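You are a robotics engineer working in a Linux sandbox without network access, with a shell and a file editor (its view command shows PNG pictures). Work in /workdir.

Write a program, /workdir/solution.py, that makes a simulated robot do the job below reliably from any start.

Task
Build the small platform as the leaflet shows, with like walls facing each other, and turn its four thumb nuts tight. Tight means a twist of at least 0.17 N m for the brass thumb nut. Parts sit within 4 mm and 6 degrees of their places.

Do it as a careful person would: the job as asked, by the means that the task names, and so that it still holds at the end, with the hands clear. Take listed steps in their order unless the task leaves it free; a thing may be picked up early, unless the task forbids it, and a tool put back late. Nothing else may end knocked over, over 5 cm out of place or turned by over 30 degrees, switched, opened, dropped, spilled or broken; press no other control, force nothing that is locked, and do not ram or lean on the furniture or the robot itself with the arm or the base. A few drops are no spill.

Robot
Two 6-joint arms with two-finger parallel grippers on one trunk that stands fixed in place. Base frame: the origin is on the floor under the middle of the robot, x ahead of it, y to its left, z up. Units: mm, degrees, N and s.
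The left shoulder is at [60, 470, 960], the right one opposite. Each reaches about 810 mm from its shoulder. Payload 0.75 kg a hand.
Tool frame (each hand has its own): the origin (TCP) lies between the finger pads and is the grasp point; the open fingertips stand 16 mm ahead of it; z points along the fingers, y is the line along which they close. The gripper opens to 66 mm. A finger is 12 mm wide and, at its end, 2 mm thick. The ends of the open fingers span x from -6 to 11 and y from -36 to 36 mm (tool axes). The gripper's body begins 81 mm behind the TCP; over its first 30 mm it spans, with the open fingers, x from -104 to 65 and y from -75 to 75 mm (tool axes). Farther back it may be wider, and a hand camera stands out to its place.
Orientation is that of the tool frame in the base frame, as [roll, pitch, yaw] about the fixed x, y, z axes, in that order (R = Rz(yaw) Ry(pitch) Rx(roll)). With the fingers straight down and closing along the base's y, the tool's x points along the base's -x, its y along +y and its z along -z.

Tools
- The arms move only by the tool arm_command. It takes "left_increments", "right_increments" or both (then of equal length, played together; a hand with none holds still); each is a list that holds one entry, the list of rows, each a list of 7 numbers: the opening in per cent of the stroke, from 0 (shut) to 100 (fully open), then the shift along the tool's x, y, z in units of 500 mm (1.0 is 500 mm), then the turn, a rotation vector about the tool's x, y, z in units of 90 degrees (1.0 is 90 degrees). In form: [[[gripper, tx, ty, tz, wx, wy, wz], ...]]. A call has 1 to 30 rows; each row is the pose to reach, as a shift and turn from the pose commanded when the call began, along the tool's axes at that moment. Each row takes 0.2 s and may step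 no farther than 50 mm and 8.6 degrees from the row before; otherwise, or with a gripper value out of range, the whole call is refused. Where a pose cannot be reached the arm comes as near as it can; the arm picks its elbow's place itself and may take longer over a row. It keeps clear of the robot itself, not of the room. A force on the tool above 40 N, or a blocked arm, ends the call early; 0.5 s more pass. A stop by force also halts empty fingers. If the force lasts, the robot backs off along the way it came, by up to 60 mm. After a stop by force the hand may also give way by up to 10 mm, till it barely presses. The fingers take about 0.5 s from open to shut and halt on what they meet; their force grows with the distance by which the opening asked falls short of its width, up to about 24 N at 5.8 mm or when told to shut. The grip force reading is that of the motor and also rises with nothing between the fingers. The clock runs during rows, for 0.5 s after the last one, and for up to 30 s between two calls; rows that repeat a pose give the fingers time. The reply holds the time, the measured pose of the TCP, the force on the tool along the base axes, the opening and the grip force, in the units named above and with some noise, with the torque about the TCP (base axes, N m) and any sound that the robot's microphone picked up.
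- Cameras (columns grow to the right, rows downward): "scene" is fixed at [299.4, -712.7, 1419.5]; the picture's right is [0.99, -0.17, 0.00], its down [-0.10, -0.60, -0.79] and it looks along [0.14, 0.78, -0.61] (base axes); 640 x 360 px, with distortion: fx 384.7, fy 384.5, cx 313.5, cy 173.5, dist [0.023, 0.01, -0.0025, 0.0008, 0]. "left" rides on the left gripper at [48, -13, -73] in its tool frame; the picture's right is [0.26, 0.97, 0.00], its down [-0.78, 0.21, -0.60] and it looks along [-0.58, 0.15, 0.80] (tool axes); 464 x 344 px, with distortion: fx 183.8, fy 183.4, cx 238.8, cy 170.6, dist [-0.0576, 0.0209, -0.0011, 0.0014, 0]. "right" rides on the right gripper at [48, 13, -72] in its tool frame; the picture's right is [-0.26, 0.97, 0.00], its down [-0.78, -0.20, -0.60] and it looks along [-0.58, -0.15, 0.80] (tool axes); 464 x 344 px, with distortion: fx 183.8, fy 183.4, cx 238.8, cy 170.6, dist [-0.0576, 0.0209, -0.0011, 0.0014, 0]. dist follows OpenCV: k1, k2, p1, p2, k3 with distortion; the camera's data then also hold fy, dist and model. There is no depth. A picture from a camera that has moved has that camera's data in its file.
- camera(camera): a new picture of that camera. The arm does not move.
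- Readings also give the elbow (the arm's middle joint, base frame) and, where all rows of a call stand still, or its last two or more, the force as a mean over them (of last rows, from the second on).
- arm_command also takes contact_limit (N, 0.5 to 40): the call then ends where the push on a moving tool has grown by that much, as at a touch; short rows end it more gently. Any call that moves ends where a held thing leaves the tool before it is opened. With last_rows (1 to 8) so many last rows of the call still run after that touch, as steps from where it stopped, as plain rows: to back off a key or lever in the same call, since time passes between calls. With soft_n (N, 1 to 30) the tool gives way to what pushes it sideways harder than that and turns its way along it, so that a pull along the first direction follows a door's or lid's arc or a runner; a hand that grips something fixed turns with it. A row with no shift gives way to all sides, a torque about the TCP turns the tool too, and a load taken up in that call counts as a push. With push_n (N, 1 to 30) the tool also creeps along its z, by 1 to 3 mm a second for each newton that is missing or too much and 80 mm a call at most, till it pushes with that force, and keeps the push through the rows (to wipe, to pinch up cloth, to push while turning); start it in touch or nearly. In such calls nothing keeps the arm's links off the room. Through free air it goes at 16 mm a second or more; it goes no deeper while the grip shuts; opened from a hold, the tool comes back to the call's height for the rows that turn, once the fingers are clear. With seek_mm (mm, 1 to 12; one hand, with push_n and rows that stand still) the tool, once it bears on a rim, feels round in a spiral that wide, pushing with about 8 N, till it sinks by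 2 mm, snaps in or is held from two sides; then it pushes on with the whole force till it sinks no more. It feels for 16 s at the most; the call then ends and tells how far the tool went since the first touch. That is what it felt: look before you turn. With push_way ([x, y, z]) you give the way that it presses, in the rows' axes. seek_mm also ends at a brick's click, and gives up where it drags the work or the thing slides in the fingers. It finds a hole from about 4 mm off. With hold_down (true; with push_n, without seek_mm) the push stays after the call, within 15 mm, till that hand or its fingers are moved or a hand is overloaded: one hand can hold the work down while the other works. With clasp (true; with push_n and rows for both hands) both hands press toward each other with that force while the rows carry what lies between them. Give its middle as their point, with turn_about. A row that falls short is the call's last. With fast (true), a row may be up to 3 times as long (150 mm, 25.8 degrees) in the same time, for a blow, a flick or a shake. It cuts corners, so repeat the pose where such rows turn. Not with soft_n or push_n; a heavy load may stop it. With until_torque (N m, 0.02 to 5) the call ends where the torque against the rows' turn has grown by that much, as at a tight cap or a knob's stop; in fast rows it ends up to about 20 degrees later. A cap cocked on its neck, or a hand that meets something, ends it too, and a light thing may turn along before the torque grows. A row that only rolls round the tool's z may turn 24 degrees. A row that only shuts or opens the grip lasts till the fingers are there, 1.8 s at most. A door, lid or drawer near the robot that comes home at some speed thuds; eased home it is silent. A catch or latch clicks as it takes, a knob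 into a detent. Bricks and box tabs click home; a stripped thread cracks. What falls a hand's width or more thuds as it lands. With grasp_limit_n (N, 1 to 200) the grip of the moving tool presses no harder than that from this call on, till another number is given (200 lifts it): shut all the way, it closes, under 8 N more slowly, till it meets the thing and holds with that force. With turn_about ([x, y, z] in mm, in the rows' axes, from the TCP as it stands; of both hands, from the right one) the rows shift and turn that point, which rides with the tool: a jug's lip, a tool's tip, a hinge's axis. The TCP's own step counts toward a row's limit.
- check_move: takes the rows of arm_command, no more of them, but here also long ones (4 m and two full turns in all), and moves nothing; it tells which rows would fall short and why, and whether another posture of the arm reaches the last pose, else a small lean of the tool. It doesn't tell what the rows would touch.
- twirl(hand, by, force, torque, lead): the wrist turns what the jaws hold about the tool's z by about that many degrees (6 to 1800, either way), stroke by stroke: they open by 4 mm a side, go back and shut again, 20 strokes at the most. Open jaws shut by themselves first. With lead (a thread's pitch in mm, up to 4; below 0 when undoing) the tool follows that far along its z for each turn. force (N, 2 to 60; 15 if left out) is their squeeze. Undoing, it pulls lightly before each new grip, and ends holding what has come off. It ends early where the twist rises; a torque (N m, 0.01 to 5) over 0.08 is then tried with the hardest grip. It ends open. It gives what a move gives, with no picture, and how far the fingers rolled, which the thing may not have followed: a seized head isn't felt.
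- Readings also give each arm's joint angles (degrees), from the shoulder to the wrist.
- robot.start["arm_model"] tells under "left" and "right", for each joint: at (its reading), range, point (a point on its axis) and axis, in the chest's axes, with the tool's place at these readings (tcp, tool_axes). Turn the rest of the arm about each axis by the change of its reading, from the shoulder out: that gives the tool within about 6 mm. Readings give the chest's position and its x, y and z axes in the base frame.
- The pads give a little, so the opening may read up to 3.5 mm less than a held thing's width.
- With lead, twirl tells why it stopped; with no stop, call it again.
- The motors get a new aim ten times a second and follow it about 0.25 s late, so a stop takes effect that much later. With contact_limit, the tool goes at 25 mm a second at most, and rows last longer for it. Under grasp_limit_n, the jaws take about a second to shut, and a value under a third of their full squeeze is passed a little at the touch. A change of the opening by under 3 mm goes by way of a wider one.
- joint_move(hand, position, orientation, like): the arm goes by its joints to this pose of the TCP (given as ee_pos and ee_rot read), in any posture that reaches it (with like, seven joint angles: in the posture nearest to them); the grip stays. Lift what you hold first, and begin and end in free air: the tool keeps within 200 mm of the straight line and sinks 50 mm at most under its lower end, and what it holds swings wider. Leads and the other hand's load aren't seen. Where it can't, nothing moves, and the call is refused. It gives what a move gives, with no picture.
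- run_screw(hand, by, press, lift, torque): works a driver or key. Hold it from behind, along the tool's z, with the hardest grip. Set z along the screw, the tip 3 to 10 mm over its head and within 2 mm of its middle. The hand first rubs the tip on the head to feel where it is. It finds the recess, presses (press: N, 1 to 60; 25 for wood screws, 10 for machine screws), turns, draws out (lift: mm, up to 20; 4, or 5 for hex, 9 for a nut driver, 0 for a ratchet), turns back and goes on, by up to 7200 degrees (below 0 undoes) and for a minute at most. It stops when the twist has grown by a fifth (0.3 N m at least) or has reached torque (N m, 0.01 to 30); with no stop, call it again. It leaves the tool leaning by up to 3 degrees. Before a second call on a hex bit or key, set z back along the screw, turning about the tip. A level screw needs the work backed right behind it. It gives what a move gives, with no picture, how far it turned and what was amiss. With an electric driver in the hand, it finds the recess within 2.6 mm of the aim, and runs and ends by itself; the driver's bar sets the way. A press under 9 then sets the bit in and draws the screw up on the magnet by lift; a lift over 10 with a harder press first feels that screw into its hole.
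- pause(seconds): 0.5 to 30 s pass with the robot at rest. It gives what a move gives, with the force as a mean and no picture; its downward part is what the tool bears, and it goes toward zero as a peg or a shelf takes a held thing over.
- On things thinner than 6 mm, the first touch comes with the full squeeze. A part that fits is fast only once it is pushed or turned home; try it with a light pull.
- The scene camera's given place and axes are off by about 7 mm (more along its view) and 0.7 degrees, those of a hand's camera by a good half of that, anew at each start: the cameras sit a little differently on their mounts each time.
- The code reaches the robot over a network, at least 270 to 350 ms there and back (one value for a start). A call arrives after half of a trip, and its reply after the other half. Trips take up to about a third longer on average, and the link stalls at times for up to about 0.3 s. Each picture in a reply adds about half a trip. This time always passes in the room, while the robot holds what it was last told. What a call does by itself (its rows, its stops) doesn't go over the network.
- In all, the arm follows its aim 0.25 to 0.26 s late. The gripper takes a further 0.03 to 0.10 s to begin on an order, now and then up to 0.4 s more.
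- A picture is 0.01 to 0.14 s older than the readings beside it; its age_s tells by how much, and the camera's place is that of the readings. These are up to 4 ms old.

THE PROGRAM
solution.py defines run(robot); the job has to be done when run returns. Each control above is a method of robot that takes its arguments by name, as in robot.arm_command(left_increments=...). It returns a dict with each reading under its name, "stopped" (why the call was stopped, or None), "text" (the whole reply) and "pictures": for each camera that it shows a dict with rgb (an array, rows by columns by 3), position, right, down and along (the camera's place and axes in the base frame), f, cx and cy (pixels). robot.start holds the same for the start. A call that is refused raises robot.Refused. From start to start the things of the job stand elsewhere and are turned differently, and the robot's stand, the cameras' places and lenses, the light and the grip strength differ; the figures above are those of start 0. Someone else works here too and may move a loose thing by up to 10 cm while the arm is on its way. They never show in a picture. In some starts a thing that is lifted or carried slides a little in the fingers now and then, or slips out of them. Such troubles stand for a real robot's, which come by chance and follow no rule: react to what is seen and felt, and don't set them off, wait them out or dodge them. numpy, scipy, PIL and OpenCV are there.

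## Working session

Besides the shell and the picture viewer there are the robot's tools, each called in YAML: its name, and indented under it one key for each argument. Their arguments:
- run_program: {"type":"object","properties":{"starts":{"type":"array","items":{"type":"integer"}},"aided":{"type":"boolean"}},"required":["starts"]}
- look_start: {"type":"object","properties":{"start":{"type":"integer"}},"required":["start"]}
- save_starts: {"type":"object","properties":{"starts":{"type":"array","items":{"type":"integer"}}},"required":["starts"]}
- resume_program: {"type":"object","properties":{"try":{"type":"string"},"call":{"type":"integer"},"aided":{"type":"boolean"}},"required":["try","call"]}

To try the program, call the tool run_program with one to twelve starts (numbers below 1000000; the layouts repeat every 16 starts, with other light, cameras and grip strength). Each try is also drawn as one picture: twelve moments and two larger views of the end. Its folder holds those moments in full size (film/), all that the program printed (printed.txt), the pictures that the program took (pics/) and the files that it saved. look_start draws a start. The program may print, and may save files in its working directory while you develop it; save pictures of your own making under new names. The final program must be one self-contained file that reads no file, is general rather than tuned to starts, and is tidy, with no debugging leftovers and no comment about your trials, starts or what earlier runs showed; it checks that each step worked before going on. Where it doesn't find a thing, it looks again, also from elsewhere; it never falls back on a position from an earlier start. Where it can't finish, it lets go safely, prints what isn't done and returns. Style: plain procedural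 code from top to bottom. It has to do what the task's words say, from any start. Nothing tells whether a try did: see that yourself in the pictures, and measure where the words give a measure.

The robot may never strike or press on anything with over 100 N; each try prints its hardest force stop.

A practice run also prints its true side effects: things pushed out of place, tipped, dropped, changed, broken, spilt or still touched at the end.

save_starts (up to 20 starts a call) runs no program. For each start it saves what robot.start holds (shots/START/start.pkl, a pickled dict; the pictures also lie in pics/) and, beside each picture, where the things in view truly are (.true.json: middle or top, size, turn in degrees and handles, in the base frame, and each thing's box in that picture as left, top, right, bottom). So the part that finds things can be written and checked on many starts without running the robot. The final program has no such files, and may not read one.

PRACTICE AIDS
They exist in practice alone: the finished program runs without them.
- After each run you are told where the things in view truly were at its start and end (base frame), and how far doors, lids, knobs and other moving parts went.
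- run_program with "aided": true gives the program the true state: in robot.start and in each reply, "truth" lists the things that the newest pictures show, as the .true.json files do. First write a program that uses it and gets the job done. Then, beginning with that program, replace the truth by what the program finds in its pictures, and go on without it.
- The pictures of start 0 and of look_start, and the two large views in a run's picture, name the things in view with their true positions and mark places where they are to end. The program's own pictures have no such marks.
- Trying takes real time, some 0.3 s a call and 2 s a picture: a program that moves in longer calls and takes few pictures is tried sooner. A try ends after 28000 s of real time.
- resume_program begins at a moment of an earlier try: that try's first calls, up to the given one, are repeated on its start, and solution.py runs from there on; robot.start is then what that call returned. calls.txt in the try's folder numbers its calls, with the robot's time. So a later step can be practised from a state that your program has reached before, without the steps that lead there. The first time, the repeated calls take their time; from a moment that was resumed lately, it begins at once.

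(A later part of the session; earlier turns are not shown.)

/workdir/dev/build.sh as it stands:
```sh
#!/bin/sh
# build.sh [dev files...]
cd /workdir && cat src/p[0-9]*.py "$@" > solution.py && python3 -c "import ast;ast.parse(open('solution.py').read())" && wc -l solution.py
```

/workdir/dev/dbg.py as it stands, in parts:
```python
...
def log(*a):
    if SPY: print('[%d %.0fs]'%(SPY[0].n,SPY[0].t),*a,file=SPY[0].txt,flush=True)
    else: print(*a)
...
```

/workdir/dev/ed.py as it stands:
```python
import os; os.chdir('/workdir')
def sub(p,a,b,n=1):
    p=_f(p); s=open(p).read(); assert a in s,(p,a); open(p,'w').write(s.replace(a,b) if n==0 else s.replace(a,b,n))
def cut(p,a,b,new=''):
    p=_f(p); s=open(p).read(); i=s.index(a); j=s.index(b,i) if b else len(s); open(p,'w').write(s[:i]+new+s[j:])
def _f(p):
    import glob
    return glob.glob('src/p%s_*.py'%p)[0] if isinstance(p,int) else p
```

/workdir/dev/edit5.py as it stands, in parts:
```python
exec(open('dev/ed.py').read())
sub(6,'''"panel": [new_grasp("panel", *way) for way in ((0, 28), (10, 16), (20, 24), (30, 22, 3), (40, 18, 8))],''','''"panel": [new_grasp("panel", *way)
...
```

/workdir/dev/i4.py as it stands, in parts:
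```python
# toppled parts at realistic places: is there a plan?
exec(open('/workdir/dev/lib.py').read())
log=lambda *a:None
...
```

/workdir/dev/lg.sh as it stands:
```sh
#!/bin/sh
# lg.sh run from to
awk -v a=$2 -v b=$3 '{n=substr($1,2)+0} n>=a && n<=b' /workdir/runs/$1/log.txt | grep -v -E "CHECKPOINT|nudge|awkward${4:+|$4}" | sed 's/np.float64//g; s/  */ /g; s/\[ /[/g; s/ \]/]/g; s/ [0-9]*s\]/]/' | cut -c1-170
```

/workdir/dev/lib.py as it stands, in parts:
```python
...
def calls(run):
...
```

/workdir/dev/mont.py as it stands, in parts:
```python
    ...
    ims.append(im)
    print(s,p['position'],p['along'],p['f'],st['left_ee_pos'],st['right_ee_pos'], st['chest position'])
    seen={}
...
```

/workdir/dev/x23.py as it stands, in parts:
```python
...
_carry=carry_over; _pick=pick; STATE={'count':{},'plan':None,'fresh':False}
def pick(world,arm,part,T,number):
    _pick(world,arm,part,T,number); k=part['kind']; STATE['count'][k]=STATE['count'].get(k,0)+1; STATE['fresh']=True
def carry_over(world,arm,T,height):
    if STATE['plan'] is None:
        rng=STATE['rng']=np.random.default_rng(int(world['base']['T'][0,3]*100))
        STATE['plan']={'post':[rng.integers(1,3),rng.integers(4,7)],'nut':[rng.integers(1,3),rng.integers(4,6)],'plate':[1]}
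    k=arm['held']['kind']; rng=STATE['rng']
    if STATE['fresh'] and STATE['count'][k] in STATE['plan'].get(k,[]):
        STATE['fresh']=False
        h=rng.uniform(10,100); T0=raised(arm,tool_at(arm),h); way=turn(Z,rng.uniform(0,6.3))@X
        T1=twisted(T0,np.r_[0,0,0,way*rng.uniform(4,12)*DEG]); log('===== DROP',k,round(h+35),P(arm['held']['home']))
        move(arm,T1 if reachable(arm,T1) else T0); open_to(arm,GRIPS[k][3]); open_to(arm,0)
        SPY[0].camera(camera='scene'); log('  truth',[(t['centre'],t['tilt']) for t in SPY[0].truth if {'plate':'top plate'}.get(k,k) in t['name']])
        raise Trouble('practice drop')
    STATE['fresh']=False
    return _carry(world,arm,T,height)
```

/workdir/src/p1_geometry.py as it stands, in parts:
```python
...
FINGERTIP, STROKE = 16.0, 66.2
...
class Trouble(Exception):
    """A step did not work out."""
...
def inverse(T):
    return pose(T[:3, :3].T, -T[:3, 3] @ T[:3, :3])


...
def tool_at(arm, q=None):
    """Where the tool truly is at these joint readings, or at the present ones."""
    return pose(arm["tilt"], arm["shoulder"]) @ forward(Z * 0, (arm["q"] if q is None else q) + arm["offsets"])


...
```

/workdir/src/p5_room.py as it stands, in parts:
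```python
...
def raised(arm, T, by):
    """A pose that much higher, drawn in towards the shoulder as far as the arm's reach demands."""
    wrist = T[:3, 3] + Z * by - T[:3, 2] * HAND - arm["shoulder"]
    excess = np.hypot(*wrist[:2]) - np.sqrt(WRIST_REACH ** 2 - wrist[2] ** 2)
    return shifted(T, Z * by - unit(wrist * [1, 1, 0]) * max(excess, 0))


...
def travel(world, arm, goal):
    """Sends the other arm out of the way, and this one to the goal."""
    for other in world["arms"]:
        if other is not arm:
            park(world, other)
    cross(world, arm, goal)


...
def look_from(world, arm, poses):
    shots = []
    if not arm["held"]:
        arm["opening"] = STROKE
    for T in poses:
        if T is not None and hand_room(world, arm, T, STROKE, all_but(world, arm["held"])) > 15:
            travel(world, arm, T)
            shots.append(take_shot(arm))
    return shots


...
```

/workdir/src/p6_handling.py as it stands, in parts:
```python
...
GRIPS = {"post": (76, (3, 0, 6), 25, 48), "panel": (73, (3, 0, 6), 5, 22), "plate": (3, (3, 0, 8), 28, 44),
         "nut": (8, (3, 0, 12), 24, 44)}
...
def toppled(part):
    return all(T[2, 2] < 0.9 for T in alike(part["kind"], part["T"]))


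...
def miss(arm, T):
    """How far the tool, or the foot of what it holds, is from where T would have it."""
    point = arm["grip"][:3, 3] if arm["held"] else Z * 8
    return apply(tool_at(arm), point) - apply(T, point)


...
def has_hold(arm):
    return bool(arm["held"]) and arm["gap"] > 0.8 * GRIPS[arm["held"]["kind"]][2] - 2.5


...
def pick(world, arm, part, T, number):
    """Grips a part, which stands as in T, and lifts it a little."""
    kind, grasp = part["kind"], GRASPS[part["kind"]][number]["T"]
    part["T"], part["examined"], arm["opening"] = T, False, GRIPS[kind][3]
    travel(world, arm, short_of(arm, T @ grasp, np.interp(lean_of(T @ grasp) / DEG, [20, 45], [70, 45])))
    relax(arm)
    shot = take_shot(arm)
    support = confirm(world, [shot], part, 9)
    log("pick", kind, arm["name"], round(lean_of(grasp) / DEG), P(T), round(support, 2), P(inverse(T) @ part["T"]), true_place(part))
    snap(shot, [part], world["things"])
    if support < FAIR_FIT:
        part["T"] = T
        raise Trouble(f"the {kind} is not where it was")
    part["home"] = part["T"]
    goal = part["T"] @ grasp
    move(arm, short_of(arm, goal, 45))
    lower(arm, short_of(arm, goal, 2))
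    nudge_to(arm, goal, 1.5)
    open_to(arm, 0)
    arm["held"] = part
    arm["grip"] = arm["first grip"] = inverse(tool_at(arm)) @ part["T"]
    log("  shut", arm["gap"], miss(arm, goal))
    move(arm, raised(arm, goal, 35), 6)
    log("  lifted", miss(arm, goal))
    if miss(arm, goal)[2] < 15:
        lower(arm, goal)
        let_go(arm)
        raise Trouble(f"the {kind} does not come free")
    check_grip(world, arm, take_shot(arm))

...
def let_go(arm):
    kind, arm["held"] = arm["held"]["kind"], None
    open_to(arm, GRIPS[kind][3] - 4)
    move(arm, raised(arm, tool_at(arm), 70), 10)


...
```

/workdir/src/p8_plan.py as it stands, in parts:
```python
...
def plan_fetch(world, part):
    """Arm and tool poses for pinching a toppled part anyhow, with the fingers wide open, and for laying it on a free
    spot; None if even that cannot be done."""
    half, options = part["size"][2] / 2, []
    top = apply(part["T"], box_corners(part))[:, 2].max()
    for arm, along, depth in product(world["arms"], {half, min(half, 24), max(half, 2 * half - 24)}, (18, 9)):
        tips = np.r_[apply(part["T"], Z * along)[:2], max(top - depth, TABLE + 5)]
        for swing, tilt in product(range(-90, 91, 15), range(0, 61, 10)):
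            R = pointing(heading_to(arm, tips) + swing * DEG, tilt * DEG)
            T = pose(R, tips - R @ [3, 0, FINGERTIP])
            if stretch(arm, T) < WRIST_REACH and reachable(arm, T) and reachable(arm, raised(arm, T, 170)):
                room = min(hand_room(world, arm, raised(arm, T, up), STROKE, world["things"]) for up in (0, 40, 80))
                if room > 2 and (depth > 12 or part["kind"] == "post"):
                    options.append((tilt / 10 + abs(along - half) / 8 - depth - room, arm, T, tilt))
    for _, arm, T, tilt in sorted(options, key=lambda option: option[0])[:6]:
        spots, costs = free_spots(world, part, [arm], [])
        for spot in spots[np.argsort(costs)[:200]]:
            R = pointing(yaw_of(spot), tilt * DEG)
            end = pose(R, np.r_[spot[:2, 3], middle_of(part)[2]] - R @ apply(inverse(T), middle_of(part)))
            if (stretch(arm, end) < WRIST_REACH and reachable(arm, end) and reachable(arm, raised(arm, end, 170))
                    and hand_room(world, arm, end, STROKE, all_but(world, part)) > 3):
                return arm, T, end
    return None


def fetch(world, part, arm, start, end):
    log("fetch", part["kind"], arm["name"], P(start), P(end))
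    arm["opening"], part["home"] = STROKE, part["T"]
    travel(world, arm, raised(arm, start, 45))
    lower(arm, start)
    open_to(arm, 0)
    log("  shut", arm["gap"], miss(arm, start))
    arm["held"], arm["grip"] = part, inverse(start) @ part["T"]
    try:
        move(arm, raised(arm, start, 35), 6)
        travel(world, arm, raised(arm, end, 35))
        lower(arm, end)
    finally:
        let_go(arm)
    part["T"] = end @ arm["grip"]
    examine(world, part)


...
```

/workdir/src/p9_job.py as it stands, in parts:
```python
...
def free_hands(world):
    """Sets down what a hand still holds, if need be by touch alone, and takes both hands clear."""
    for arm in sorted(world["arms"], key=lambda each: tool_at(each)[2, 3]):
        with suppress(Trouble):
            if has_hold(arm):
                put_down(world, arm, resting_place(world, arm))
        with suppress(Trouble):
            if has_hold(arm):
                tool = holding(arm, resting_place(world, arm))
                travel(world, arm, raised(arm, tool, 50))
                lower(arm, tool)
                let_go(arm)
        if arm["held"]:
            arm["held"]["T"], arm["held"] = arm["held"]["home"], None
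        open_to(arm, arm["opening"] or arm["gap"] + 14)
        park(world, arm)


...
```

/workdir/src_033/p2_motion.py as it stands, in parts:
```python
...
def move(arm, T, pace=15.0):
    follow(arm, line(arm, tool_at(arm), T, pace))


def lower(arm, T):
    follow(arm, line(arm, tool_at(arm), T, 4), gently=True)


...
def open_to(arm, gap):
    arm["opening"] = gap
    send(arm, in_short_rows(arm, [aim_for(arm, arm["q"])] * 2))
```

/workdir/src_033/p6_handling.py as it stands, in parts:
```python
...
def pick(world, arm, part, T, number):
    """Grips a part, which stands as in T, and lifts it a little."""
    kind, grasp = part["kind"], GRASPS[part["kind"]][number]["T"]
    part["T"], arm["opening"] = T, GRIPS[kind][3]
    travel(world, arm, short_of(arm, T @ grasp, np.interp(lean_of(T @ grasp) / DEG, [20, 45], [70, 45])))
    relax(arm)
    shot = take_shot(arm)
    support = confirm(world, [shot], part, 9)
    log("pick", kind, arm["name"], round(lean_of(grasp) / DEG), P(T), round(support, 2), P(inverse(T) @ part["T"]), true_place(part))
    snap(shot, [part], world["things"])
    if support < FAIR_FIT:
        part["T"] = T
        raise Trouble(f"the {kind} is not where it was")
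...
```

```bash
cd /workdir; cat > /tmp/e.py <<'E'
exec(open('dev/ed.py').read())
sub(8,'range(0, 61, 10)):','range(0, 46, 5)):')
sub(8,'''    arm["held"], arm["grip"] = part, inverse(start) @ part["T"]
    try:
        move(arm, raised(arm, start, 35), 6)
        travel(world, arm, raised(arm, end, 35))
        lower(arm, end)
    finally:
        let_go(arm)
    part["T"] = end @ arm["grip"]
''','''    move(arm, raised(arm, start, 35), 6)
    if arm["gap"] < 10:
        raise Trouble(f"the {part['kind']} is not in the fingers")
    travel(world, arm, raised(arm, end, 35))
    lower(arm, end)
    let_go(arm)
''')
sub(8,'''    open_to(arm, 0)
    log("  shut", arm["gap"], miss(arm, start))
''','''    take_hold(arm, part)
    log("  shut", arm["gap"], miss(arm, start))
''')
sub(8,'''    arm["opening"], part["home"] = STROKE, part["T"]
''','''    arm["opening"] = STROKE
''')
sub(6,'''    part["T"], part["examined"], arm["opening"] = T, False, GRIPS[kind][3]
''','''    part["T"], arm["opening"] = T, GRIPS[kind][3]
''')
sub(6,'''        part["T"] = T
        raise Trouble(f"the {kind} is not where it was")
    part["home"] = part["T"]
''','''        part["T"], part["examined"] = T, False
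        raise Trouble(f"the {kind} is not where it was")
''')
sub(6,'''    open_to(arm, 0)
    arm["held"] = part
    arm["grip"] = arm["first grip"] = inverse(tool_at(arm)) @ part["T"]
''','''    take_hold(arm, part)
''')
sub(6,'''def pick(world''','''def take_hold(arm, part):
    open_to(arm, 0)
    arm["held"], part["home"], part["examined"] = part, part["T"], False
    arm["grip"] = arm["first grip"] = inverse(tool_at(arm)) @ part["T"]


def pick(world''')
sub(9,'''            if has_hold(arm):
                tool = holding''','''            if arm["held"] and arm["gap"] > 1.5:
                tool = holding''')
sub('dev/x23.py','''STATE['plan']={'post':[rng.integers(1,3),rng.integers(4,7)],'nut':[rng.integers(1,3),rng.integers(4,6)],'plate':[1]}''','''STATE['plan']={'post':3,'nut':2}''')
sub('dev/x23.py','''STATE['count'][k] in STATE['plan'].get(k,[]):
''','''STATE['plan'].get(k) and arm['held']['home'][2,2]>.9 and arm['held']['home'][0,3]>world['near edge'][165]+130 and rng.uniform()<.6:
        STATE['plan'][k]-=1
''')
open('dev/x23.py','a').write('''_plan_shift=plan_shift
def plan_shift(world,part,users,track):
    if toppled(part) and not part.get('shifts') and int(part['T'][0,3])%3==0 and plan_fetch(world,part): return None
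    return _plan_shift(world,part,users,track)
''')
E
python3 /tmp/e.py; dev/build.sh dev/dbg.py dev/x23.py; NOISE=1 BACK=6 python3 dev/c1.py 0 13
```

```text
2270 solution.py
0 shift pL20(464,-2>390,320) shift pR0(384,-180>370,-40) shift nL0(451,163>410,500) shift nL0(445,96>390,420) PULL[171, 191]>(418,92,-9) poL0 poL10 poR20 poR40 paL10 paL10 paL10 paL10 plR30 PULL[76, 52]>(444,162,-43) nuL0 nuL12 nuR36 nuR36 t0 t0 t0 t0 82s
13 PULL[147, 113]>(377,33,7) shift pL60(678,56>430,260) PULL[2, 15]>(374,24,-2) poR0 poL10 poR20 poR30 paL10 paL20 paL10 paL40 plR10 nuR0 nuL0 nuL12 nuR12 t0 t0 t0 t0 72s
```

run_program:
  starts: [74,75,76,77,78,79,80,84]
  aided: true

```text
start 74: the program ran to its end; ended at 1398 s after 560 calls; force stops 0; side effects: none; picture: runs/034_start74/film.png
truly, at the start (base frame, mm): platform base middle [471.0, 108.0, 805.0], turned -89.0 degrees; slotted post middle [313.0, -75.0, 790.0], turned 133.0 degrees; slotted post middle [451.0, -62.0, 790.0], turned 59.0 degrees; slotted post middle [629.0, 73.0, 790.0], turned 163.0 degrees; slotted post middle [400.0, -112.0, 790.0], turned -129.0 degrees; white wall panel middle [411.0, 441.0, 795.0], turned 2.0 degrees; black wall panel middle [412.0, 401.0, 795.0], turned 2.0 degrees; black wall panel middle [415.0, 321.0, 795.0], turned 2.0 degrees; white wall panel middle [414.0, 361.0, 795.0], turned 2.0 degrees; top plate middle [536.0, -292.0, 759.0], turned -95.0 degrees; brass thumb nut middle [309.0, 187.0, 748.0], turned 164.0 degrees; brass thumb nut middle [578.0, 281.0, 748.0], turned 46.0 degrees; brass thumb nut middle [559.0, -25.0, 748.0], turned -108.0 degrees; brass thumb nut middle [333.0, -184.0, 748.0], turned 119.0 degrees; panel rack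 middle [413.0, 381.0, 755.0], turned -88.0 degrees
truly, at the end (base frame, mm): platform base middle [345.0, 59.0, 805.0], turned -107.0 degrees; slotted post middle [300.0, 142.0, 800.0], turned 163.0 degrees; slotted post middle [261.0, 14.0, 800.0], turned 73.0 degrees; slotted post middle [594.0, 183.0, 752.0], turned -119.0 degrees; slotted post middle [390.0, -25.0, 800.0], turned -106.0 degrees; black wall panel middle [412.0, 401.0, 795.0], turned 2.0 degrees; black wall panel middle [415.0, 321.0, 795.0], turned 2.0 degrees; white wall panel middle [414.0, 361.0, 795.0], turned 2.0 degrees; top plate middle [536.0, -292.0, 759.0], turned -95.0 degrees; brass thumb nut middle [622.0, 301.0, 748.0], turned -134.0 degrees; brass thumb nut middle [578.0, 281.0, 748.0], turned 46.0 degrees; brass thumb nut middle [559.0, -25.0, 748.0], turned -108.0 degrees; brass thumb nut middle [333.0, -184.0, 748.0], turned 119.0 degrees; panel rack middle [413.0, 381.0, 755.0], turned -88.0 degrees; plate rest middle [536.0, -292.0, 748.0], turned -95.0 degrees
Setback: the left arm was stopped: stopped in row 9 (left hand): the held thing left the tool; the commanded pose is now the measured one.
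Setback: practice drop.
Setback: the post is not where it was.
Setback: the post is not where it was.
Setback: the post is not where it was.
Setback: the post is not where it was.
Not done: posts to set: 1, panels to set: 4, plates to set: 1, nuts to set: 4, nuts to tighten: 4

start 75: the program ran to its end; ended at 2414 s after 1055 calls; force stops 0; side effects: none; picture: runs/034_start75/film.png
truly, at the start (base frame, mm): platform base middle [365.0, 150.0, 805.0], turned -3.0 degrees; slotted post middle [426.0, -137.0, 790.0], turned 134.0 degrees; slotted post middle [511.0, 40.0, 790.0], turned -24.0 degrees; slotted post middle [613.0, 123.0, 790.0], turned -83.0 degrees; slotted post middle [390.0, -74.0, 790.0], turned 32.0 degrees; white wall panel middle [516.0, 406.0, 795.0], turned -3.0 degrees; black wall panel middle [514.0, 367.0, 795.0], turned -3.0 degrees; black wall panel middle [510.0, 287.0, 795.0], turned -3.0 degrees; white wall panel middle [512.0, 327.0, 795.0], turned -3.0 degrees; top plate middle [401.0, -318.0, 759.0], turned -109.0 degrees; brass thumb nut middle [288.0, 468.0, 748.0], turned 168.0 degrees; brass thumb nut middle [513.0, 520.0, 748.0], turned 52.0 degrees; brass thumb nut middle [317.0, 3.0, 748.0], turned -10.0 degrees; brass thumb nut middle [368.0, 7.0, 748.0], turned -114.0 degrees; panel rack middle [513.0, 347.0, 755.0], turned -93.0 degrees
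truly, at the end (base frame, mm): platform base middle [346.0, 33.0, 805.0], turned 63.0 degrees; slotted post middle [318.0, 124.0, 800.0], turned -117.0 degrees; slotted post middle [375.0, -58.0, 800.0], turned -115.0 degrees; slotted post middle [438.0, 62.0, 800.0], turned -117.0 degrees; slotted post middle [255.0, 4.0, 800.0], turned 64.0 degrees; black wall panel middle [287.0, 63.0, 801.0], turned -118.0 degrees; white wall panel middle [377.0, 93.0, 801.0], turned -27.0 degrees; top plate middle [353.0, -478.0, 752.0], turned -93.0 degrees; brass thumb nut middle [288.0, 468.0, 748.0], turned 168.0 degrees; brass thumb nut middle [513.0, 520.0, 748.0], turned 52.0 degrees; brass thumb nut middle [326.0, -239.0, 748.0], turned -16.0 degrees; brass thumb nut middle [365.0, 343.0, 748.0], turned -25.0 degrees; plate rest middle [391.0, -355.0, 748.0], turned -108.0 degrees; panel rack middle [513.0, 347.0, 755.0], turned -93.0 degrees
Setback: practice drop.
Setback: the post is not where it was.
Setback: the post is not where it was.
Setback: practice drop.
Setback: practice drop.
Setback: the plate is not where it was.
Setback: the plate is not where it was.
Setback: the plate is not where it was.
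Setback: the plate is not where it was.
Setback: the plate is not where it was.
Not done: plates to set: 1, nuts to set: 4, nuts to tighten: 4

start 76: the program ran to its end; ended at 3335 s after 1621 calls; force stops 0; side effects: none; picture: runs/034_start76/film.png
truly, at the start (base frame, mm): platform base middle [490.0, 90.0, 805.0], turned -88.0 degrees; slotted post middle [513.0, -73.0, 790.0], turned -133.0 degrees; slotted post middle [385.0, -63.0, 790.0], turned 176.0 degrees; slotted post middle [365.0, 251.0, 790.0], turned -143.0 degrees; slotted post middle [677.0, -118.0, 790.0], turned 0.0 degrees; white wall panel middle [548.0, 391.0, 795.0], turned 16.0 degrees; black wall panel middle [560.0, 352.0, 795.0], turned 16.0 degrees; black wall panel middle [582.0, 276.0, 795.0], turned 16.0 degrees; white wall panel middle [571.0, 314.0, 795.0], turned 16.0 degrees; top plate middle [496.0, -272.0, 759.0], turned -118.0 degrees; brass thumb nut middle [454.0, 281.0, 748.0], turned 102.0 degrees; brass thumb nut middle [452.0, -129.0, 748.0], turned -141.0 degrees; brass thumb nut middle [643.0, 48.0, 748.0], turned 114.0 degrees; panel rack middle [565.0, 333.0, 755.0], turned -74.0 degrees
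truly, at the end (base frame, mm): platform base middle [380.0, 48.0, 805.0], turned -103.0 degrees; slotted post middle [430.0, -34.0, 800.0], turned -102.0 degrees; slotted post middle [299.0, -2.0, 800.0], turned 166.0 degrees; slotted post middle [461.0, 98.0, 800.0], turned -102.0 degrees; slotted post middle [330.0, 129.0, 800.0], turned 167.0 degrees; white wall panel middle [396.0, 113.0, 801.0], turned -13.0 degrees; black wall panel middle [446.0, 31.0, 801.0], turned -104.0 degrees; white wall panel middle [365.0, -19.0, 801.0], turned -14.0 degrees; top plate middle [381.0, 48.0, 853.0], turned -13.0 degrees; brass thumb nut middle [461.0, 98.0, 864.0], turned -179.0 degrees; brass thumb nut middle [330.0, 129.0, 864.0], turned -155.0 degrees; brass thumb nut middle [430.0, -34.0, 864.0], turned 175.0 degrees; brass thumb nut middle [299.0, -3.0, 864.0], turned 83.0 degrees; plate rest middle [496.0, -272.0, 748.0], turned -118.0 degrees; panel rack middle [565.0, 333.0, 755.0], turned -74.0 degrees
Setback: practice drop.
Setback: practice drop.
Setback: the post is not where it was.
Setback: the post is not where it was.
Setback: practice drop.
Setback: the nut is not where it was.
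Setback: the nut is not in the fingers.
Done. Twist on the nuts, N m: 0.36, 0.27, 0.28, 0.28

start 77: the program ran to its end; ended at 2546 s after 887 calls; force stops 0; side effects: none; picture: runs/034_start77/film.png
truly, at the start (base frame, mm): platform base middle [505.0, -6.0, 805.0], turned 180.0 degrees; slotted post middle [480.0, -211.0, 790.0], turned -89.0 degrees; slotted post middle [678.0, 56.0, 790.0], turned -178.0 degrees; slotted post middle [565.0, -148.0, 790.0], turned 55.0 degrees; slotted post middle [319.0, -222.0, 790.0], turned -122.0 degrees; white wall panel middle [571.0, 257.0, 795.0], turned 30.0 degrees; black wall panel middle [591.0, 222.0, 795.0], turned 30.0 degrees; black wall panel middle [631.0, 153.0, 795.0], turned 30.0 degrees; white wall panel middle [611.0, 187.0, 795.0], turned 30.0 degrees; top plate middle [486.0, -386.0, 759.0], turned -71.0 degrees; brass thumb nut middle [383.0, 162.0, 748.0], turned -166.0 degrees; brass thumb nut middle [351.0, 371.0, 748.0], turned 72.0 degrees; brass thumb nut middle [525.0, -197.0, 748.0], turned 177.0 degrees; brass thumb nut middle [600.0, -210.0, 748.0], turned 98.0 degrees; panel rack middle [601.0, 205.0, 755.0], turned -60.0 degrees
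truly, at the end (base frame, mm): platform base middle [376.0, 7.0, 805.0], turned 176.0 degrees; slotted post middle [440.0, -65.0, 800.0], turned -93.0 degrees; slotted post middle [698.0, 126.0, 752.0], turned -175.0 degrees; slotted post middle [313.0, 78.0, 800.0], turned -93.0 degrees; slotted post middle [304.0, -57.0, 800.0], turned -94.0 degrees; white wall panel middle [571.0, 257.0, 795.0], turned 30.0 degrees; black wall panel middle [591.0, 222.0, 795.0], turned 30.0 degrees; black wall panel middle [631.0, 153.0, 795.0], turned 30.0 degrees; white wall panel middle [611.0, 187.0, 795.0], turned 30.0 degrees; top plate middle [485.0, -389.0, 759.0], turned -69.0 degrees; brass thumb nut middle [376.0, 238.0, 748.0], turned -112.0 degrees; brass thumb nut middle [351.0, 371.0, 748.0], turned 72.0 degrees; brass thumb nut middle [525.0, -197.0, 748.0], turned 177.0 degrees; brass thumb nut middle [600.0, -210.0, 748.0], turned 98.0 degrees; plate rest middle [486.0, -386.0, 748.0], turned -71.0 degrees
Setback: practice drop.
Setback: practice drop.
Setback: practice drop.
Setback: no post is to be had for the next step.
Setback: no post is to be had for the next step.
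Setback: no post is to be had for the next step.
Setback: no post is to be had for the next step.
Setback: no post is to be had for the next step.
Not done: posts to set: 1, panels to set: 4, plates to set: 1, nuts to set: 4, nuts to tighten: 4

start 78: the program ran to its end; ended at 3379 s after 1648 calls; force stops 0; side effects: none; picture: runs/034_start78/film.png
truly, at the start (base frame, mm): platform base middle [476.0, 174.0, 805.0], turned -96.0 degrees; slotted post middle [273.0, -132.0, 790.0], turned -12.0 degrees; slotted post middle [563.0, -37.0, 790.0], turned 25.0 degrees; slotted post middle [493.0, 37.0, 790.0], turned -60.0 degrees; slotted post middle [396.0, -18.0, 790.0], turned -119.0 degrees; white wall panel middle [417.0, 490.0, 795.0], turned 35.0 degrees; black wall panel middle [441.0, 458.0, 795.0], turned 35.0 degrees; black wall panel middle [487.0, 392.0, 795.0], turned 35.0 degrees; white wall panel middle [464.0, 425.0, 795.0], turned 35.0 degrees; top plate middle [489.0, -278.0, 759.0], turned -96.0 degrees; brass thumb nut middle [643.0, 418.0, 748.0], turned 73.0 degrees; brass thumb nut middle [329.0, 357.0, 748.0], turned -130.0 degrees; brass thumb nut middle [329.0, -139.0, 748.0], turned -152.0 degrees; brass thumb nut middle [432.0, -146.0, 748.0], turned -107.0 degrees; plate rest middle [489.0, -278.0, 748.0], turned -96.0 degrees; panel rack middle [452.0, 441.0, 755.0], turned -55.0 degrees
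truly, at the end (base frame, mm): platform base middle [335.0, 27.0, 805.0], turned -102.0 degrees; slotted post middle [416.0, 78.0, 800.0], turned 78.0 degrees; slotted post middle [284.0, 107.0, 800.0], turned 168.0 degrees; slotted post middle [255.0, -25.0, 800.0], turned -102.0 degrees; slotted post middle [387.0, -54.0, 800.0], turned -101.0 degrees; white wall panel middle [320.0, -39.0, 801.0], turned -12.0 degrees; black wall panel middle [270.0, 42.0, 801.0], turned -103.0 degrees; black wall panel middle [402.0, 12.0, 801.0], turned -102.0 degrees; white wall panel middle [349.0, 93.0, 801.0], turned -12.0 degrees; top plate middle [335.0, 27.0, 853.0], turned -12.0 degrees; brass thumb nut middle [415.0, 79.0, 864.0], turned 4.0 degrees; brass thumb nut middle [283.0, 107.0, 864.0], turned 122.0 degrees; brass thumb nut middle [255.0, -25.0, 864.0], turned 102.0 degrees; brass thumb nut middle [387.0, -53.0, 864.0], turned -121.0 degrees; panel rack middle [452.0, 441.0, 755.0], turned -55.0 degrees; plate rest middle [489.0, -278.0, 748.0], turned -96.0 degrees
Setback: practice drop.
Setback: practice drop.
Setback: practice drop.
Setback: a panel does not sit in its place.
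Setback: practice drop.
Setback: practice drop.
Done. Twist on the nuts, N m: 0.34, 0.31, 0.32, 0.31

start 79: the program ran to its end; ended at 3003 s after 1482 calls; force stops 0; side effects: none; picture: runs/034_start79/film.png
truly, at the start (base frame, mm): platform base middle [459.0, 79.0, 805.0], turned -11.0 degrees; slotted post middle [631.0, 7.0, 790.0], turned -123.0 degrees; slotted post middle [704.0, -320.0, 790.0], turned -110.0 degrees; slotted post middle [562.0, -61.0, 790.0], turned 78.0 degrees; slotted post middle [523.0, -125.0, 790.0], turned 127.0 degrees; white wall panel middle [582.0, 381.0, 795.0], turned -11.0 degrees; black wall panel middle [574.0, 342.0, 795.0], turned -11.0 degrees; black wall panel middle [558.0, 263.0, 795.0], turned -11.0 degrees; white wall panel middle [566.0, 303.0, 795.0], turned -11.0 degrees; top plate middle [479.0, -335.0, 759.0], turned -70.0 degrees; brass thumb nut middle [330.0, 287.0, 748.0], turned 162.0 degrees; brass thumb nut middle [392.0, 378.0, 748.0], turned 131.0 degrees; brass thumb nut middle [523.0, -178.0, 748.0], turned 73.0 degrees; brass thumb nut middle [407.0, -137.0, 748.0], turned -45.0 degrees; panel rack middle [570.0, 322.0, 755.0], turned -101.0 degrees
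truly, at the end (base frame, mm): platform base middle [377.0, 14.0, 805.0], turned -2.0 degrees; slotted post middle [447.0, 79.0, 800.0], turned 88.0 degrees; slotted post middle [312.0, 83.0, 800.0], turned -3.0 degrees; slotted post middle [443.0, -56.0, 800.0], turned 88.0 degrees; slotted post middle [307.0, -52.0, 800.0], turned 178.0 degrees; white wall panel middle [375.0, -54.0, 801.0], turned -1.0 degrees; white wall panel middle [380.0, 80.0, 801.0], turned -2.0 degrees; top plate middle [378.0, 13.0, 853.0], turned -2.0 degrees; brass thumb nut middle [447.0, 79.0, 864.0], turned 119.0 degrees; brass thumb nut middle [312.0, 83.0, 864.0], turned 21.0 degrees; brass thumb nut middle [308.0, -52.0, 864.0], turned 106.0 degrees; brass thumb nut middle [443.0, -56.0, 864.0], turned -59.0 degrees; plate rest middle [479.0, -335.0, 748.0], turned -70.0 degrees; panel rack middle [570.0, 322.0, 755.0], turned -101.0 degrees
Setback: practice drop.
Setback: practice drop.
Setback: practice drop.
Done. Twist on the nuts, N m: 0.29, 0.30, 0.28, 0.30

start 80: the program ran to its end; ended at 3267 s after 1180 calls; force stops 0; side effects: kit post on the floor; picture: runs/034_start80/film.png
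truly, at the start (base frame, mm): platform base middle [629.0, 114.0, 805.0], turned 162.0 degrees; slotted post middle [703.0, -185.0, 790.0], turned 110.0 degrees; slotted post middle [462.0, -140.0, 790.0], turned 53.0 degrees; slotted post middle [384.0, -180.0, 790.0], turned 93.0 degrees; slotted post middle [464.0, -2.0, 790.0], turned -15.0 degrees; white wall panel middle [534.0, 441.0, 795.0], turned 1.0 degrees; black wall panel middle [535.0, 401.0, 795.0], turned 1.0 degrees; black wall panel middle [536.0, 321.0, 795.0], turned 1.0 degrees; white wall panel middle [536.0, 361.0, 795.0], turned 1.0 degrees; top plate middle [570.0, -277.0, 759.0], turned -88.0 degrees; brass thumb nut middle [445.0, 96.0, 748.0], turned 90.0 degrees; brass thumb nut middle [451.0, 163.0, 748.0], turned -175.0 degrees; brass thumb nut middle [540.0, -81.0, 748.0], turned 131.0 degrees; brass thumb nut middle [557.0, -146.0, 748.0], turned 67.0 degrees; panel rack middle [535.0, 381.0, 755.0], turned -89.0 degrees
truly, at the end (base frame, mm): platform base middle [409.0, 18.0, 805.0], turned 180.0 degrees; slotted post middle [477.0, -49.0, 800.0], turned -90.0 degrees; slotted post middle [275.0, -209.0, 16.0], turned 166.0 degrees; slotted post middle [341.0, -49.0, 800.0], turned 180.0 degrees; slotted post middle [477.0, 86.0, 800.0], turned 0.0 degrees; white wall panel middle [534.0, 441.0, 795.0], turned 1.0 degrees; black wall panel middle [535.0, 401.0, 795.0], turned 1.0 degrees; black wall panel middle [536.0, 321.0, 795.0], turned 1.0 degrees; white wall panel middle [536.0, 361.0, 795.0], turned 1.0 degrees; top plate middle [556.0, -288.0, 759.0], turned -95.0 degrees; brass thumb nut middle [413.0, 499.0, 748.0], turned 154.0 degrees; brass thumb nut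 middle [393.0, 320.0, 748.0], turned 169.0 degrees; brass thumb nut middle [411.0, -401.0, 748.0], turned 135.0 degrees; brass thumb nut middle [557.0, -146.0, 748.0], turned 67.0 degrees; panel rack middle [535.0, 381.0, 755.0], turned -89.0 degrees
Setback: practice drop.
Setback: practice drop.
Setback: practice drop.
Setback: no post is to be had for the next step.
Setback: no post is to be had for the next step.
Setback: no post is to be had for the next step.
Setback: no post is to be had for the next step.
Setback: no post is to be had for the next step.
Setback: no post is to be had for the next step.
Setback: no post is to be had for the next step.
Not done: posts to set: 1, panels to set: 4, plates to set: 1, nuts to set: 4, nuts to tighten: 4

start 84: the program ran to its end; ended at 1179 s after 483 calls; force stops 0; side effects: none; picture: runs/034_start84/film.png
truly, at the start (base frame, mm): platform base middle [553.0, 23.0, 805.0], turned 24.0 degrees; slotted post middle [461.0, -166.0, 790.0], turned 40.0 degrees; slotted post middle [636.0, -173.0, 790.0], turned 15.0 degrees; slotted post middle [392.0, -8.0, 790.0], turned -132.0 degrees; slotted post middle [767.0, -235.0, 790.0], turned -83.0 degrees; white wall panel middle [555.0, 324.0, 795.0], turned -14.0 degrees; black wall panel middle [545.0, 285.0, 795.0], turned -14.0 degrees; black wall panel middle [526.0, 207.0, 795.0], turned -14.0 degrees; white wall panel middle [536.0, 246.0, 795.0], turned -14.0 degrees; top plate middle [405.0, -382.0, 759.0], turned -62.0 degrees; brass thumb nut middle [419.0, 222.0, 748.0], turned -162.0 degrees; brass thumb nut middle [354.0, 226.0, 748.0], turned 55.0 degrees; brass thumb nut middle [331.0, 125.0, 748.0], turned -174.0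 degrees; brass thumb nut middle [367.0, 68.0, 748.0], turned 73.0 degrees; panel rack middle [541.0, 266.0, 755.0], turned -104.0 degrees; plate rest middle [405.0, -382.0, 748.0], turned -62.0 degrees
truly, at the end (base frame, mm): platform base middle [378.0, 4.0, 805.0], turned 82.0 degrees; slotted post middle [434.0, -180.0, 790.0], turned -28.0 degrees; slotted post middle [636.0, -173.0, 790.0], turned 15.0 degrees; slotted post middle [535.0, -239.0, 790.0], turned -154.0 degrees; slotted post middle [594.0, -378.0, 790.0], turned -170.0 degrees; white wall panel middle [555.0, 324.0, 795.0], turned -14.0 degrees; black wall panel middle [545.0, 285.0, 795.0], turned -14.0 degrees; black wall panel middle [526.0, 207.0, 795.0], turned -14.0 degrees; white wall panel middle [536.0, 246.0, 795.0], turned -14.0 degrees; top plate middle [405.0, -382.0, 759.0], turned -62.0 degrees; brass thumb nut middle [427.0, 481.0, 752.0], turned -178.0 degrees; brass thumb nut middle [354.0, 226.0, 748.0], turned 55.0 degrees; brass thumb nut middle [394.0, 320.0, 748.0], turned -137.0 degrees; brass thumb nut middle [415.0, 420.0, 748.0], turned 111.0 degrees; plate rest middle [405.0, -382.0, 748.0], turned -62.0 degrees; panel rack middle [541.0, 266.0, 755.0], turned -104.0 degrees
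Setback: practice drop.
Setback: practice drop.
Setback: practice drop.
Setback: the post is not where it was.
Setback: the post is not where it was.
Not done: posts to set: 4, panels to set: 4, plates to set: 1, nuts to set: 4, nuts to tighten: 4
```

```bash
cd /workdir; for s in 74 75 76 84; do echo == $s; dev/lg.sh 034_start$s 60 2000 | grep -E "DROP|found|fetch|examined|TROUBLE [^ip]|pick post .* 752|pick plate|put .*752" | awk '/found/ && $4<0.62 {next} {print}' | cut -c1-150 | head -24; done
```

```text
== 74
[70] TROUBLE the left arm was stopped: stopped in row 9 (left hand): the held thing left the tool; the commanded pose is now the measured one
[130] examined 6 0 T(1.2 0.9 0.0 y157 t0)
[305] ===== DROP post 74 [630. 73.8 740.] rv[0. 0. -16.5]
[356] found post 0.79 [301. 143.7 740.] rv[0. 0. -18.5]
[356] found post 0.87 [664.4 197. 752.5] rv[55.7 -76.9 55.7]
[369] examined 6 90 T(-46.2 81.8 4.0 y-134 t0)
[369] fetch post left [654.8 180.5 761.8] rv[87.3 121. -27.5] [553.8 207.2 761.8] rv[37.6 140.8 -11.9]
[387] examined 5 90 T(-8.0 1.3 14.5 y-119 t90)
[391] TROUBLE the post is not where it was
[438] found nut 0.91 [623.3 301.4 740.] rv[0. 0. -8.4]
[451] examined 6 0 T(1.5 0.5 0.0 y-134 t0)
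[455] TROUBLE the post is not where it was
[506] TROUBLE the post is not where it was
[557] TROUBLE the post is not where it was
== 75
[69] ===== DROP post 134 [429.1 -139.3 740.] rv[0. 0. 43.2]
[120] found post 0.63 [618.8 116.8 740.] rv[0. 0. -39.1]
[120] found post 0.78 [426.9 -229.2 752.5] rv[116.7 -20.1 116.7]
[120] fetch post right [501.2 -253.3 763.] rv[-40.5 175.4 0.] [518. -183.6 763.] rv[-52.4 172.2 0.]
[142] examined 6 90 T(-2.2 8.9 14.5 y122 t90)
[146] TROUBLE the post is not where it was
[194] found plate 0.75 [352.7 -479.6 756.] rv[0. 0. -3.6]
[199] TROUBLE the post is not where it was
[363] ===== DROP post 105 [471.5 -200.4 740.] rv[0. 0. 22.7]
[414] found post 0.65 [618.6 119.9 740.] rv[0. 0. -8.2]
[414] found post 0.77 [370.3 -139.7 740.] rv[0. 0. 45.1]
[414] found post 0.74 [651.5 -179.8 752.5] rv[-1.9 -90. -1.9]
[427] examined 6 0 T(4.6 -2.7 0.0 y-25 t0)
[441] examined 6 0 T(2.4 -2.1 0.0 y-16 t0)
[532] ===== DROP post 62 [514.1 37.3 740.] rv[0. 0. 155.3]
[584] found post 0.8 [502.2 14.7 752.5] rv[50.9 -79.2 50.9]
[588] pick post right 50 [502.2 14.7 752.5] rv[86.9 55.9 -86.9] 0.75 [0. -0.2 1.2] rv[0.4 0. -0.] T(1.5 -3.7 0.5 y-24 t90)
[611] fetch post right [601.7 -177.9 763.3] rv[2.6 170. -0.2] [530.2 -219.9 763.3] rv[-41. 165.2 3.6]
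[632] examined 6 90 T(2.7 -3.0 0.5 y-62 t90)
[635] pick post right 90 [486.5 -244.3 752.5] rv[-21.7 88.1 21.7] 0.74 [0. -0.4 0.1] rv[-0.3 0. 0.] T(2.9 -3.1 0.5 y-62 t90)
[654] put [480. -218.2 752.5] rv[1.7 90. -1.7] stands 0.76 [0. -0.6 0.7] rv[-0.8 -0. 0.]
[657] pick post right 50 [580.6 -221.1 752.5] rv[-1. -90. -1.] 0.83 [0. 0.5 -0.1] rv[-0.5 0. 0.] T(2.8 -3.0 0.5 y-92 t90)
[904] pick plate right 10 [352.7 -479.9 756.] rv[0. 0. -3.5] 0.5 [-0.4 -0.5 0.] rv[0. 0. -0.7] T(-0.7 -2.4 7.0 y-93 t5)
[904] TROUBLE the plate is not where it was
== 76
[107] ===== DROP nut 93 [640.7 45.5 740.] rv[0. 0. -30.1]
[158] found nut 0.88 [605.1 80.1 756.] rv[13.3 179.5 -0.]
[171] examined 6 180 T(-1.8 -2.5 0.0 y-23 t180)
[195] put [411.2 427.9 752.] rv[63. -73.1 63.] stands 0.77 [0. 1.8 -0.8] rv[0.1 0. 0.]
[337] ===== DROP post 49 [674.5 -120.5 740.] rv[0. 0. -0.3]
[401] examined 6 90 T(0.1 -1.7 0.0 y172 t90)
[405] TROUBLE the post is not where it was
[456] TROUBLE the post is not where it was
[700] pick plate right 20 [492.7 -274.6 756.] rv[0. 0. -28.1] 0.98 [-0.8 0. 0.] rv[0. 0. 0.2] T(-4.0 -2.2 0.0 y-118 t0)
[738] ===== DROP nut 54 [453.7 279.2 740.] rv[0. 0. -30.]
[776] found nut 0.87 [458.5 316.6 756.] rv[-13.2 179.5 0.]
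[790] examined 6 180 T(-0.5 -1.9 0.0 y-121 t180)
[790] fetch nut left [462.5 315.7 761.] rv[10. 179.7 -0.] [432.7 298.7 761.] rv[38.9 175.7 -0.]
[811] examined 6 90 T(-15.6 -91.6 4.0 y-139 t180)
[814] TROUBLE the nut is not where it was
[848] found nut 0.82 [452.9 389.2 756.] rv[0. 180. -0.]
[859] examined 5 180 T(0.4 -1.7 0.0 y-139 t180)
[859] fetch nut left [456.4 388.4 761.] rv[-4.6 179.9 0.] [412.8 318.8 761.] rv[36.7 176.2 -0.]
[880] examined 6 180 T(-0.0 -2.4 0.0 y-165 t180)
[903] put [413.2 327.3 752.] rv[51.7 -78.8 51.7] stands 0.79 [0. 7.4 -1.1] rv[-0.1 0. -0.]
[1055] TROUBLE the nut is not in the fingers
[1103] examined 6 0 T(0.2 -1.9 0.0 y-160 t0)
== 84
[92] ===== DROP post 58 [762.4 -236. 740.] rv[-0. -0. -173.2]
[182] ===== DROP nut 124 [414.6 222.3 740.] rv[0. 0. -16.9]
[233] found nut 0.89 [491.2 131.6 756.] rv[-13.2 179.5 0.]
[245] examined 5 180 T(-4.8 -0.3 0.0 y-117 t180)
[309] put [430.2 472. 752.] rv[-68. -70.1 -68.] stands 0.81 [0. -7.8 -0.1] rv[-0.4 0. -0.]
[335] ===== DROP post 51 [456.8 -166. 740.] rv[0. 0. 39.6]
[399] examined 6 0 T(-4.5 0.1 0.0 y-137 t0)
[412] examined 6 0 T(-4.9 -0.5 0.0 y111 t0)
[425] examined 6 90 T(-4.9 -1.0 0.0 y-178 t90)
[429] TROUBLE the post is not where it was
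[480] TROUBLE the post is not where it was
```

```bash
cd /workdir; dev/lg.sh 034_start75 118 200 "hint|again (panel|nut)" | head -30; dev/lg.sh 034_start76 385 460 "hint|again (panel|nut|plate)" | head -20;  dev/lg.sh 034_start84 385 430 "hint|again (panel|nut|plate)" | head; ls runs/034_start75/pics | sed -n 50,75p | tr '\n' ' '
```

```text
[120] rack 0.64 [-0. 0.3 0.] rv[0. 0. 0.8]
[120] again post 0.8 [616. 120.7 740.] rv[0. 0. 7.] T(3.0 -2.3 0.0 y-83 t0)
[120] again post 0.82 [514.4 36.8 740.] rv[0. 0. -25.] T(3.4 -3.2 0.0 y-24 t0)
[120] again post 0.85 [393. -76.5 740.] rv[0. 0. 32.1] T(3.0 -2.5 0.0 y32 t0)
[120] inspect post 0.3 [0.3 -0.29 1.6] T(-92.1 157.0 11.6 y32 t0)
[120] again post 0.42 [285.9 75.6 751.6] rv[0. 0. 77.4] T(-104.1 149.6 11.6 y32 t0)
[120] again plate 0.89 [401. -323.1 756.] rv[0. 0. 159.7] T(2.0 -2.1 0.0 y-110 t0)
[120] found post 0.63 [618.8 116.8 740.] rv[0. 0. -39.1]
[120] found post 0.78 [426.9 -229.2 752.5] rv[116.7 -20.1 116.7]
[120] fetch post right [501.2 -253.3 763.] rv[-40.5 175.4 0.] [518. -183.6 763.] rv[-52.4 172.2 0.]
[124] shut 24.5 [-0.81 -0.17 -0.34]
[142] examined 6 90 T(-2.2 8.9 14.5 y122 t90)
[146] pick post right 60 [527.2 -179.8 766.5] rv[119.7 15. -119.7] 0.31 [0. 0.7 4.5] rv[-1.1 0. 0.] T(-6.1 6.2 14.5 y122 t90)
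[146] TROUBLE the post is not where it was
[156] locate left 3 0.86 [368.4 147.1 740.] rv[0. 0. -2.9] moved [-0. -0.2 0.] rv[0. 0. -0.] T(3.4 -2.9 0.0 y-3 t0)
[194] rack 0.64 [-0. -0.2 0.] rv[0. 0. 0.1]
[194] again post 0.8 [616.1 120.4 740.] rv[0. 0. 7.4] T(3.1 -2.6 0.0 y-83 t0)
[194] again post 0.82 [514.2 37.1 740.] rv[0. 0. -24.6] T(3.2 -2.9 0.0 y-24 t0)
[194] again post 0.84 [392.7 -76.3 740.] rv[0. 0. 32.2] T(2.7 -2.3 0.0 y32 t0)
[194] again post 0.57 [520.2 -173.1 766.5] rv[114.4 23.7 -114.4] T(-6.7 8.0 14.5 y122 t90)
[194] again plate 0.37 [411.9 -329.5 756.] rv[0. 0. 170.4] T(58.9 148.5 7.0 y-93 t5)
[194] found plate 0.75 [352.7 -479.6 756.] rv[0. 0. -3.6]
[194] pull plan 11.8 [[432.0, 76.0], [359.0, 23.0], [374.0, -39.0]] [356.1 54.8 740.] rv[0. 0. -33.9]
[199] pick post right 60 [520.2 -173.1 766.5] rv[114.4 23.7 -114.4] 0.42 [0. -2.8 -4.1] rv[-9.5 -0. 0.] T(-0.2 4.9 14.5 y122 t90)
[199] TROUBLE the post is not where it was
[388] rack 0.69 [-0.3 -0.1 0.] rv[0. 0. 0.1]
[388] inspect post 0.33 [0.51 0.14 3.91] T(25.4 130.9 3.9 y168 t0)
[388] again post 0.56 [655.4 -115.3 740.] rv[0. 0. -5.6] T(12.4 -8.3 0.0 y135 t0)
[401] examined 6 90 T(0.1 -1.7 0.0 y172 t90)
[401] plan post [(11.6)]
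[405] pick post right 40 [655.4 -115.3 740.] rv[0. 0. -5.6] 0.29 [2.1 1.7 0.] rv[0. 0. -2.5] T(14.6 -6.8 0.0 y135 t0)
[405] TROUBLE the post is not where it was
[414] locate left 3 0.83 [383. 47.6 740.] rv[0. 0. -12.] moved [0.1 -0.1 0.] rv[0. 0. -0.1] T(-2.0 -1.4 0.0 y-102 t0)
[452] rack 0.68 [0.1 -0. 0.] rv[0. 0. -0.]
[452] again post 0.64 [644.7 -111. 740.] rv[0. 0. -3.4] T(1.7 -4.0 0.0 y135 t0)
[452] plan post [(11.2)]
[456] pick post right 40 [644.7 -111. 740.] rv[0. 0. -3.4] 0.41 [-6.5 -1.1 0.] rv[0. 0. 0.1] T(-4.8 -4.7 0.0 y135 t0)
[456] TROUBLE the post is not where it was
[386] rack 0.68 [0.2 0.3 0.] rv[0. 0. -0.]
[386] inspect post 0.33 [0.11 -1.18 0.52] T(-136.2 126.0 10.5 y-28 t0)
[386] again post 0.57 [445.4 -169.6 740.] rv[0. 0. 22.2] T(11.4 10.4 0.0 y-28 t0)
[386] again post 0.82 [630.8 -173.2 740.] rv[0. 0. 13.4] T(-5.2 -0.2 0.0 y15 t0)
[386] again post 0.84 [529.3 -239.8 740.] rv[0. 0. 26.2] T(-5.7 -0.8 0.0 y-154 t0)
[386] again post 0.81 [589.3 -378. 740.] rv[0. 0. -81.] T(-4.7 -0.0 0.0 y-170 t0)
[399] examined 6 0 T(-4.5 0.1 0.0 y-137 t0)
[412] examined 6 0 T(-4.9 -0.5 0.0 y111 t0)
[425] examined 6 90 T(-4.9 -1.0 0.0 y-178 t90)
[425] plan post [(1.5), (2.0), (4.9), (9.9)]
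064_left.png 066_left.json 066_left.png 069_left.json 069_left.png 071_left.json 071_left.png 074_left.json 074_left.png 079_right.json 079_right.png 086_right.json 086_right.png 091_scene.json 091_scene.png 097_left.json 097_left.png 099_left.json 099_left.png 1000_right.json 1000_right.png 1005_left.json 1005_left.png 1007_left.json 1007_left.png 1009_left.json 
```

```bash
cd /workdir; cat > /tmp/t.py <<'E'
exec(open('/workdir/dev/lib.py').read())
for run,key in (('034_start75','top plate'),('034_start80','top plate'),('034_start77','top plate'),('034_start76','nut')):
    last=None; print(run)
    for c in calls(run):
        if c['name']=='camera':
            t=[t for t in c['r'].get('truth',[]) if key in t['name']]
            if key=='nut': t=[x for x in t if 280<x['centre'][1]<400 and 780<c['n']<815]
            if t and (last is None or np.linalg.norm(np.subtract(t[0]['centre'],last))>1.5): last=t[0]['centre']; print(' ',prev if 'prev' in dir() else '',c['n'],last,t[0]['tilt'],t[0]['yaw'])
            if t: prev=c['n']
for c in calls('034_start75'):
    if 120<c['n']<150 and 't' in c['r']: print(c['n'],c['name'],c['r']['right_ee_pos'],c['r']['right_ee_rot'],c['r']['right_wrist_force'],c['r']['right_finger_gap'])
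E
python3 /tmp/t.py
```

```text
034_start75
   7 [401.0, -318.0, 759.0] 0 -109.0
  69 73 [399.0, -321.0, 759.0] 0 -110.0
  120 131 [353.0, -478.0, 752.0] 5 -93.0
034_start80
  1052 7 [570.0, -277.0, 759.0] 0 -88.0
  748 758 [556.0, -288.0, 759.0] 0 -95.0
034_start77
  1177 7 [486.0, -386.0, 759.0] 0 -71.0
  248 252 [485.0, -389.0, 759.0] 0 -69.0
034_start76
  884 781 [460.0, 318.0, 748.0] 180 -121.0
  790 800 [450.0, 378.0, 748.0] 180 -139.0
  800 802 [453.0, 390.0, 748.0] 180 -139.0
121 arm_command [285.9, -462.0, 1050.7] [176.6, -0.2, 179.5] [0.1, 0.3, 0.4] 65.8
122 arm_command [499.5, -251.9, 810.8] [177.0, 0.0, -156.2] [0.7, 0.1, 2.6] 65.8
123 arm_command [499.4, -252.3, 764.0] [177.2, -0.2, -156.2] [-1.7, 0.2, 1.0] 65.8
124 arm_command [498.5, -251.8, 763.9] [177.2, -0.4, -155.9] [-2.9, -1.2, -0.9] 24.5
125 arm_command [496.5, -252.9, 795.9] [177.2, -1.1, -156.0] [-0.5, 0.7, -3.0] 24.4
126 arm_command [514.8, -182.5, 802.5] [176.9, 0.2, -147.5] [0.7, 0.6, 0.6] 24.4
127 arm_command [514.8, -182.4, 765.9] [177.0, -0.3, -148.2] [-5.6, -3.1, 0.2] 24.4
128 arm_command [516.0, -182.4, 765.7] [177.1, 0.0, -148.4] [3.7, 2.2, -0.5] 43.4
129 arm_command [513.9, -183.1, 832.4] [176.9, -0.2, -148.0] [-0.5, -0.2, -2.0] 43.4
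130 arm_command [496.5, -179.9, 803.7] [177.0, 9.6, -149.0] [0.6, -0.1, 1.3] 65.5
132 arm_command [484.7, -165.8, 805.0] [179.8, 2.8, -57.5] [0.9, -0.7, 1.3] 65.5
134 arm_command [490.2, -191.5, 917.1] [-179.8, -3.3, 124.7] [2.9, 1.7, -0.4] 65.5
135 arm_command [491.7, -192.3, 804.6] [-179.8, -3.1, 121.8] [0.9, 1.6, 0.5] 65.5
137 arm_command [472.0, -210.2, 942.1] [177.4, 1.7, -102.1] [1.5, 1.1, 0.0] 65.5
139 arm_command [433.7, -322.3, 965.5] [178.5, 27.5, -108.2] [3.1, 0.8, 0.7] 65.5
141 arm_command [331.9, -154.4, 958.0] [179.2, 22.0, 171.4] [-1.8, -3.3, -0.6] 65.5
143 arm_command [437.1, -205.7, 894.6] [-177.5, -28.6, 10.6] [-0.1, 0.6, 1.8] 47.7
144 arm_command [438.3, -208.6, 828.9] [-178.0, -28.9, 9.9] [-1.6, -0.5, 0.1] 47.7
145 joint_move [438.0, -208.7, 828.4] [-177.9, -28.8, 9.7] [1.1, -0.6, -0.3] 47.7
147 arm_command [438.0, -208.6, 828.6] [-177.8, -28.8, 9.7] [0.0, 0.1, -0.5] 47.7
148 arm_command [295.7, -458.7, 1047.1] [177.3, 0.9, -173.9] [1.9, 0.2, 0.7] 47.7
149 arm_command [286.2, -461.6, 1052.0] [176.6, -0.2, 179.6] [3.2, -0.1, 1.7] 47.7
```

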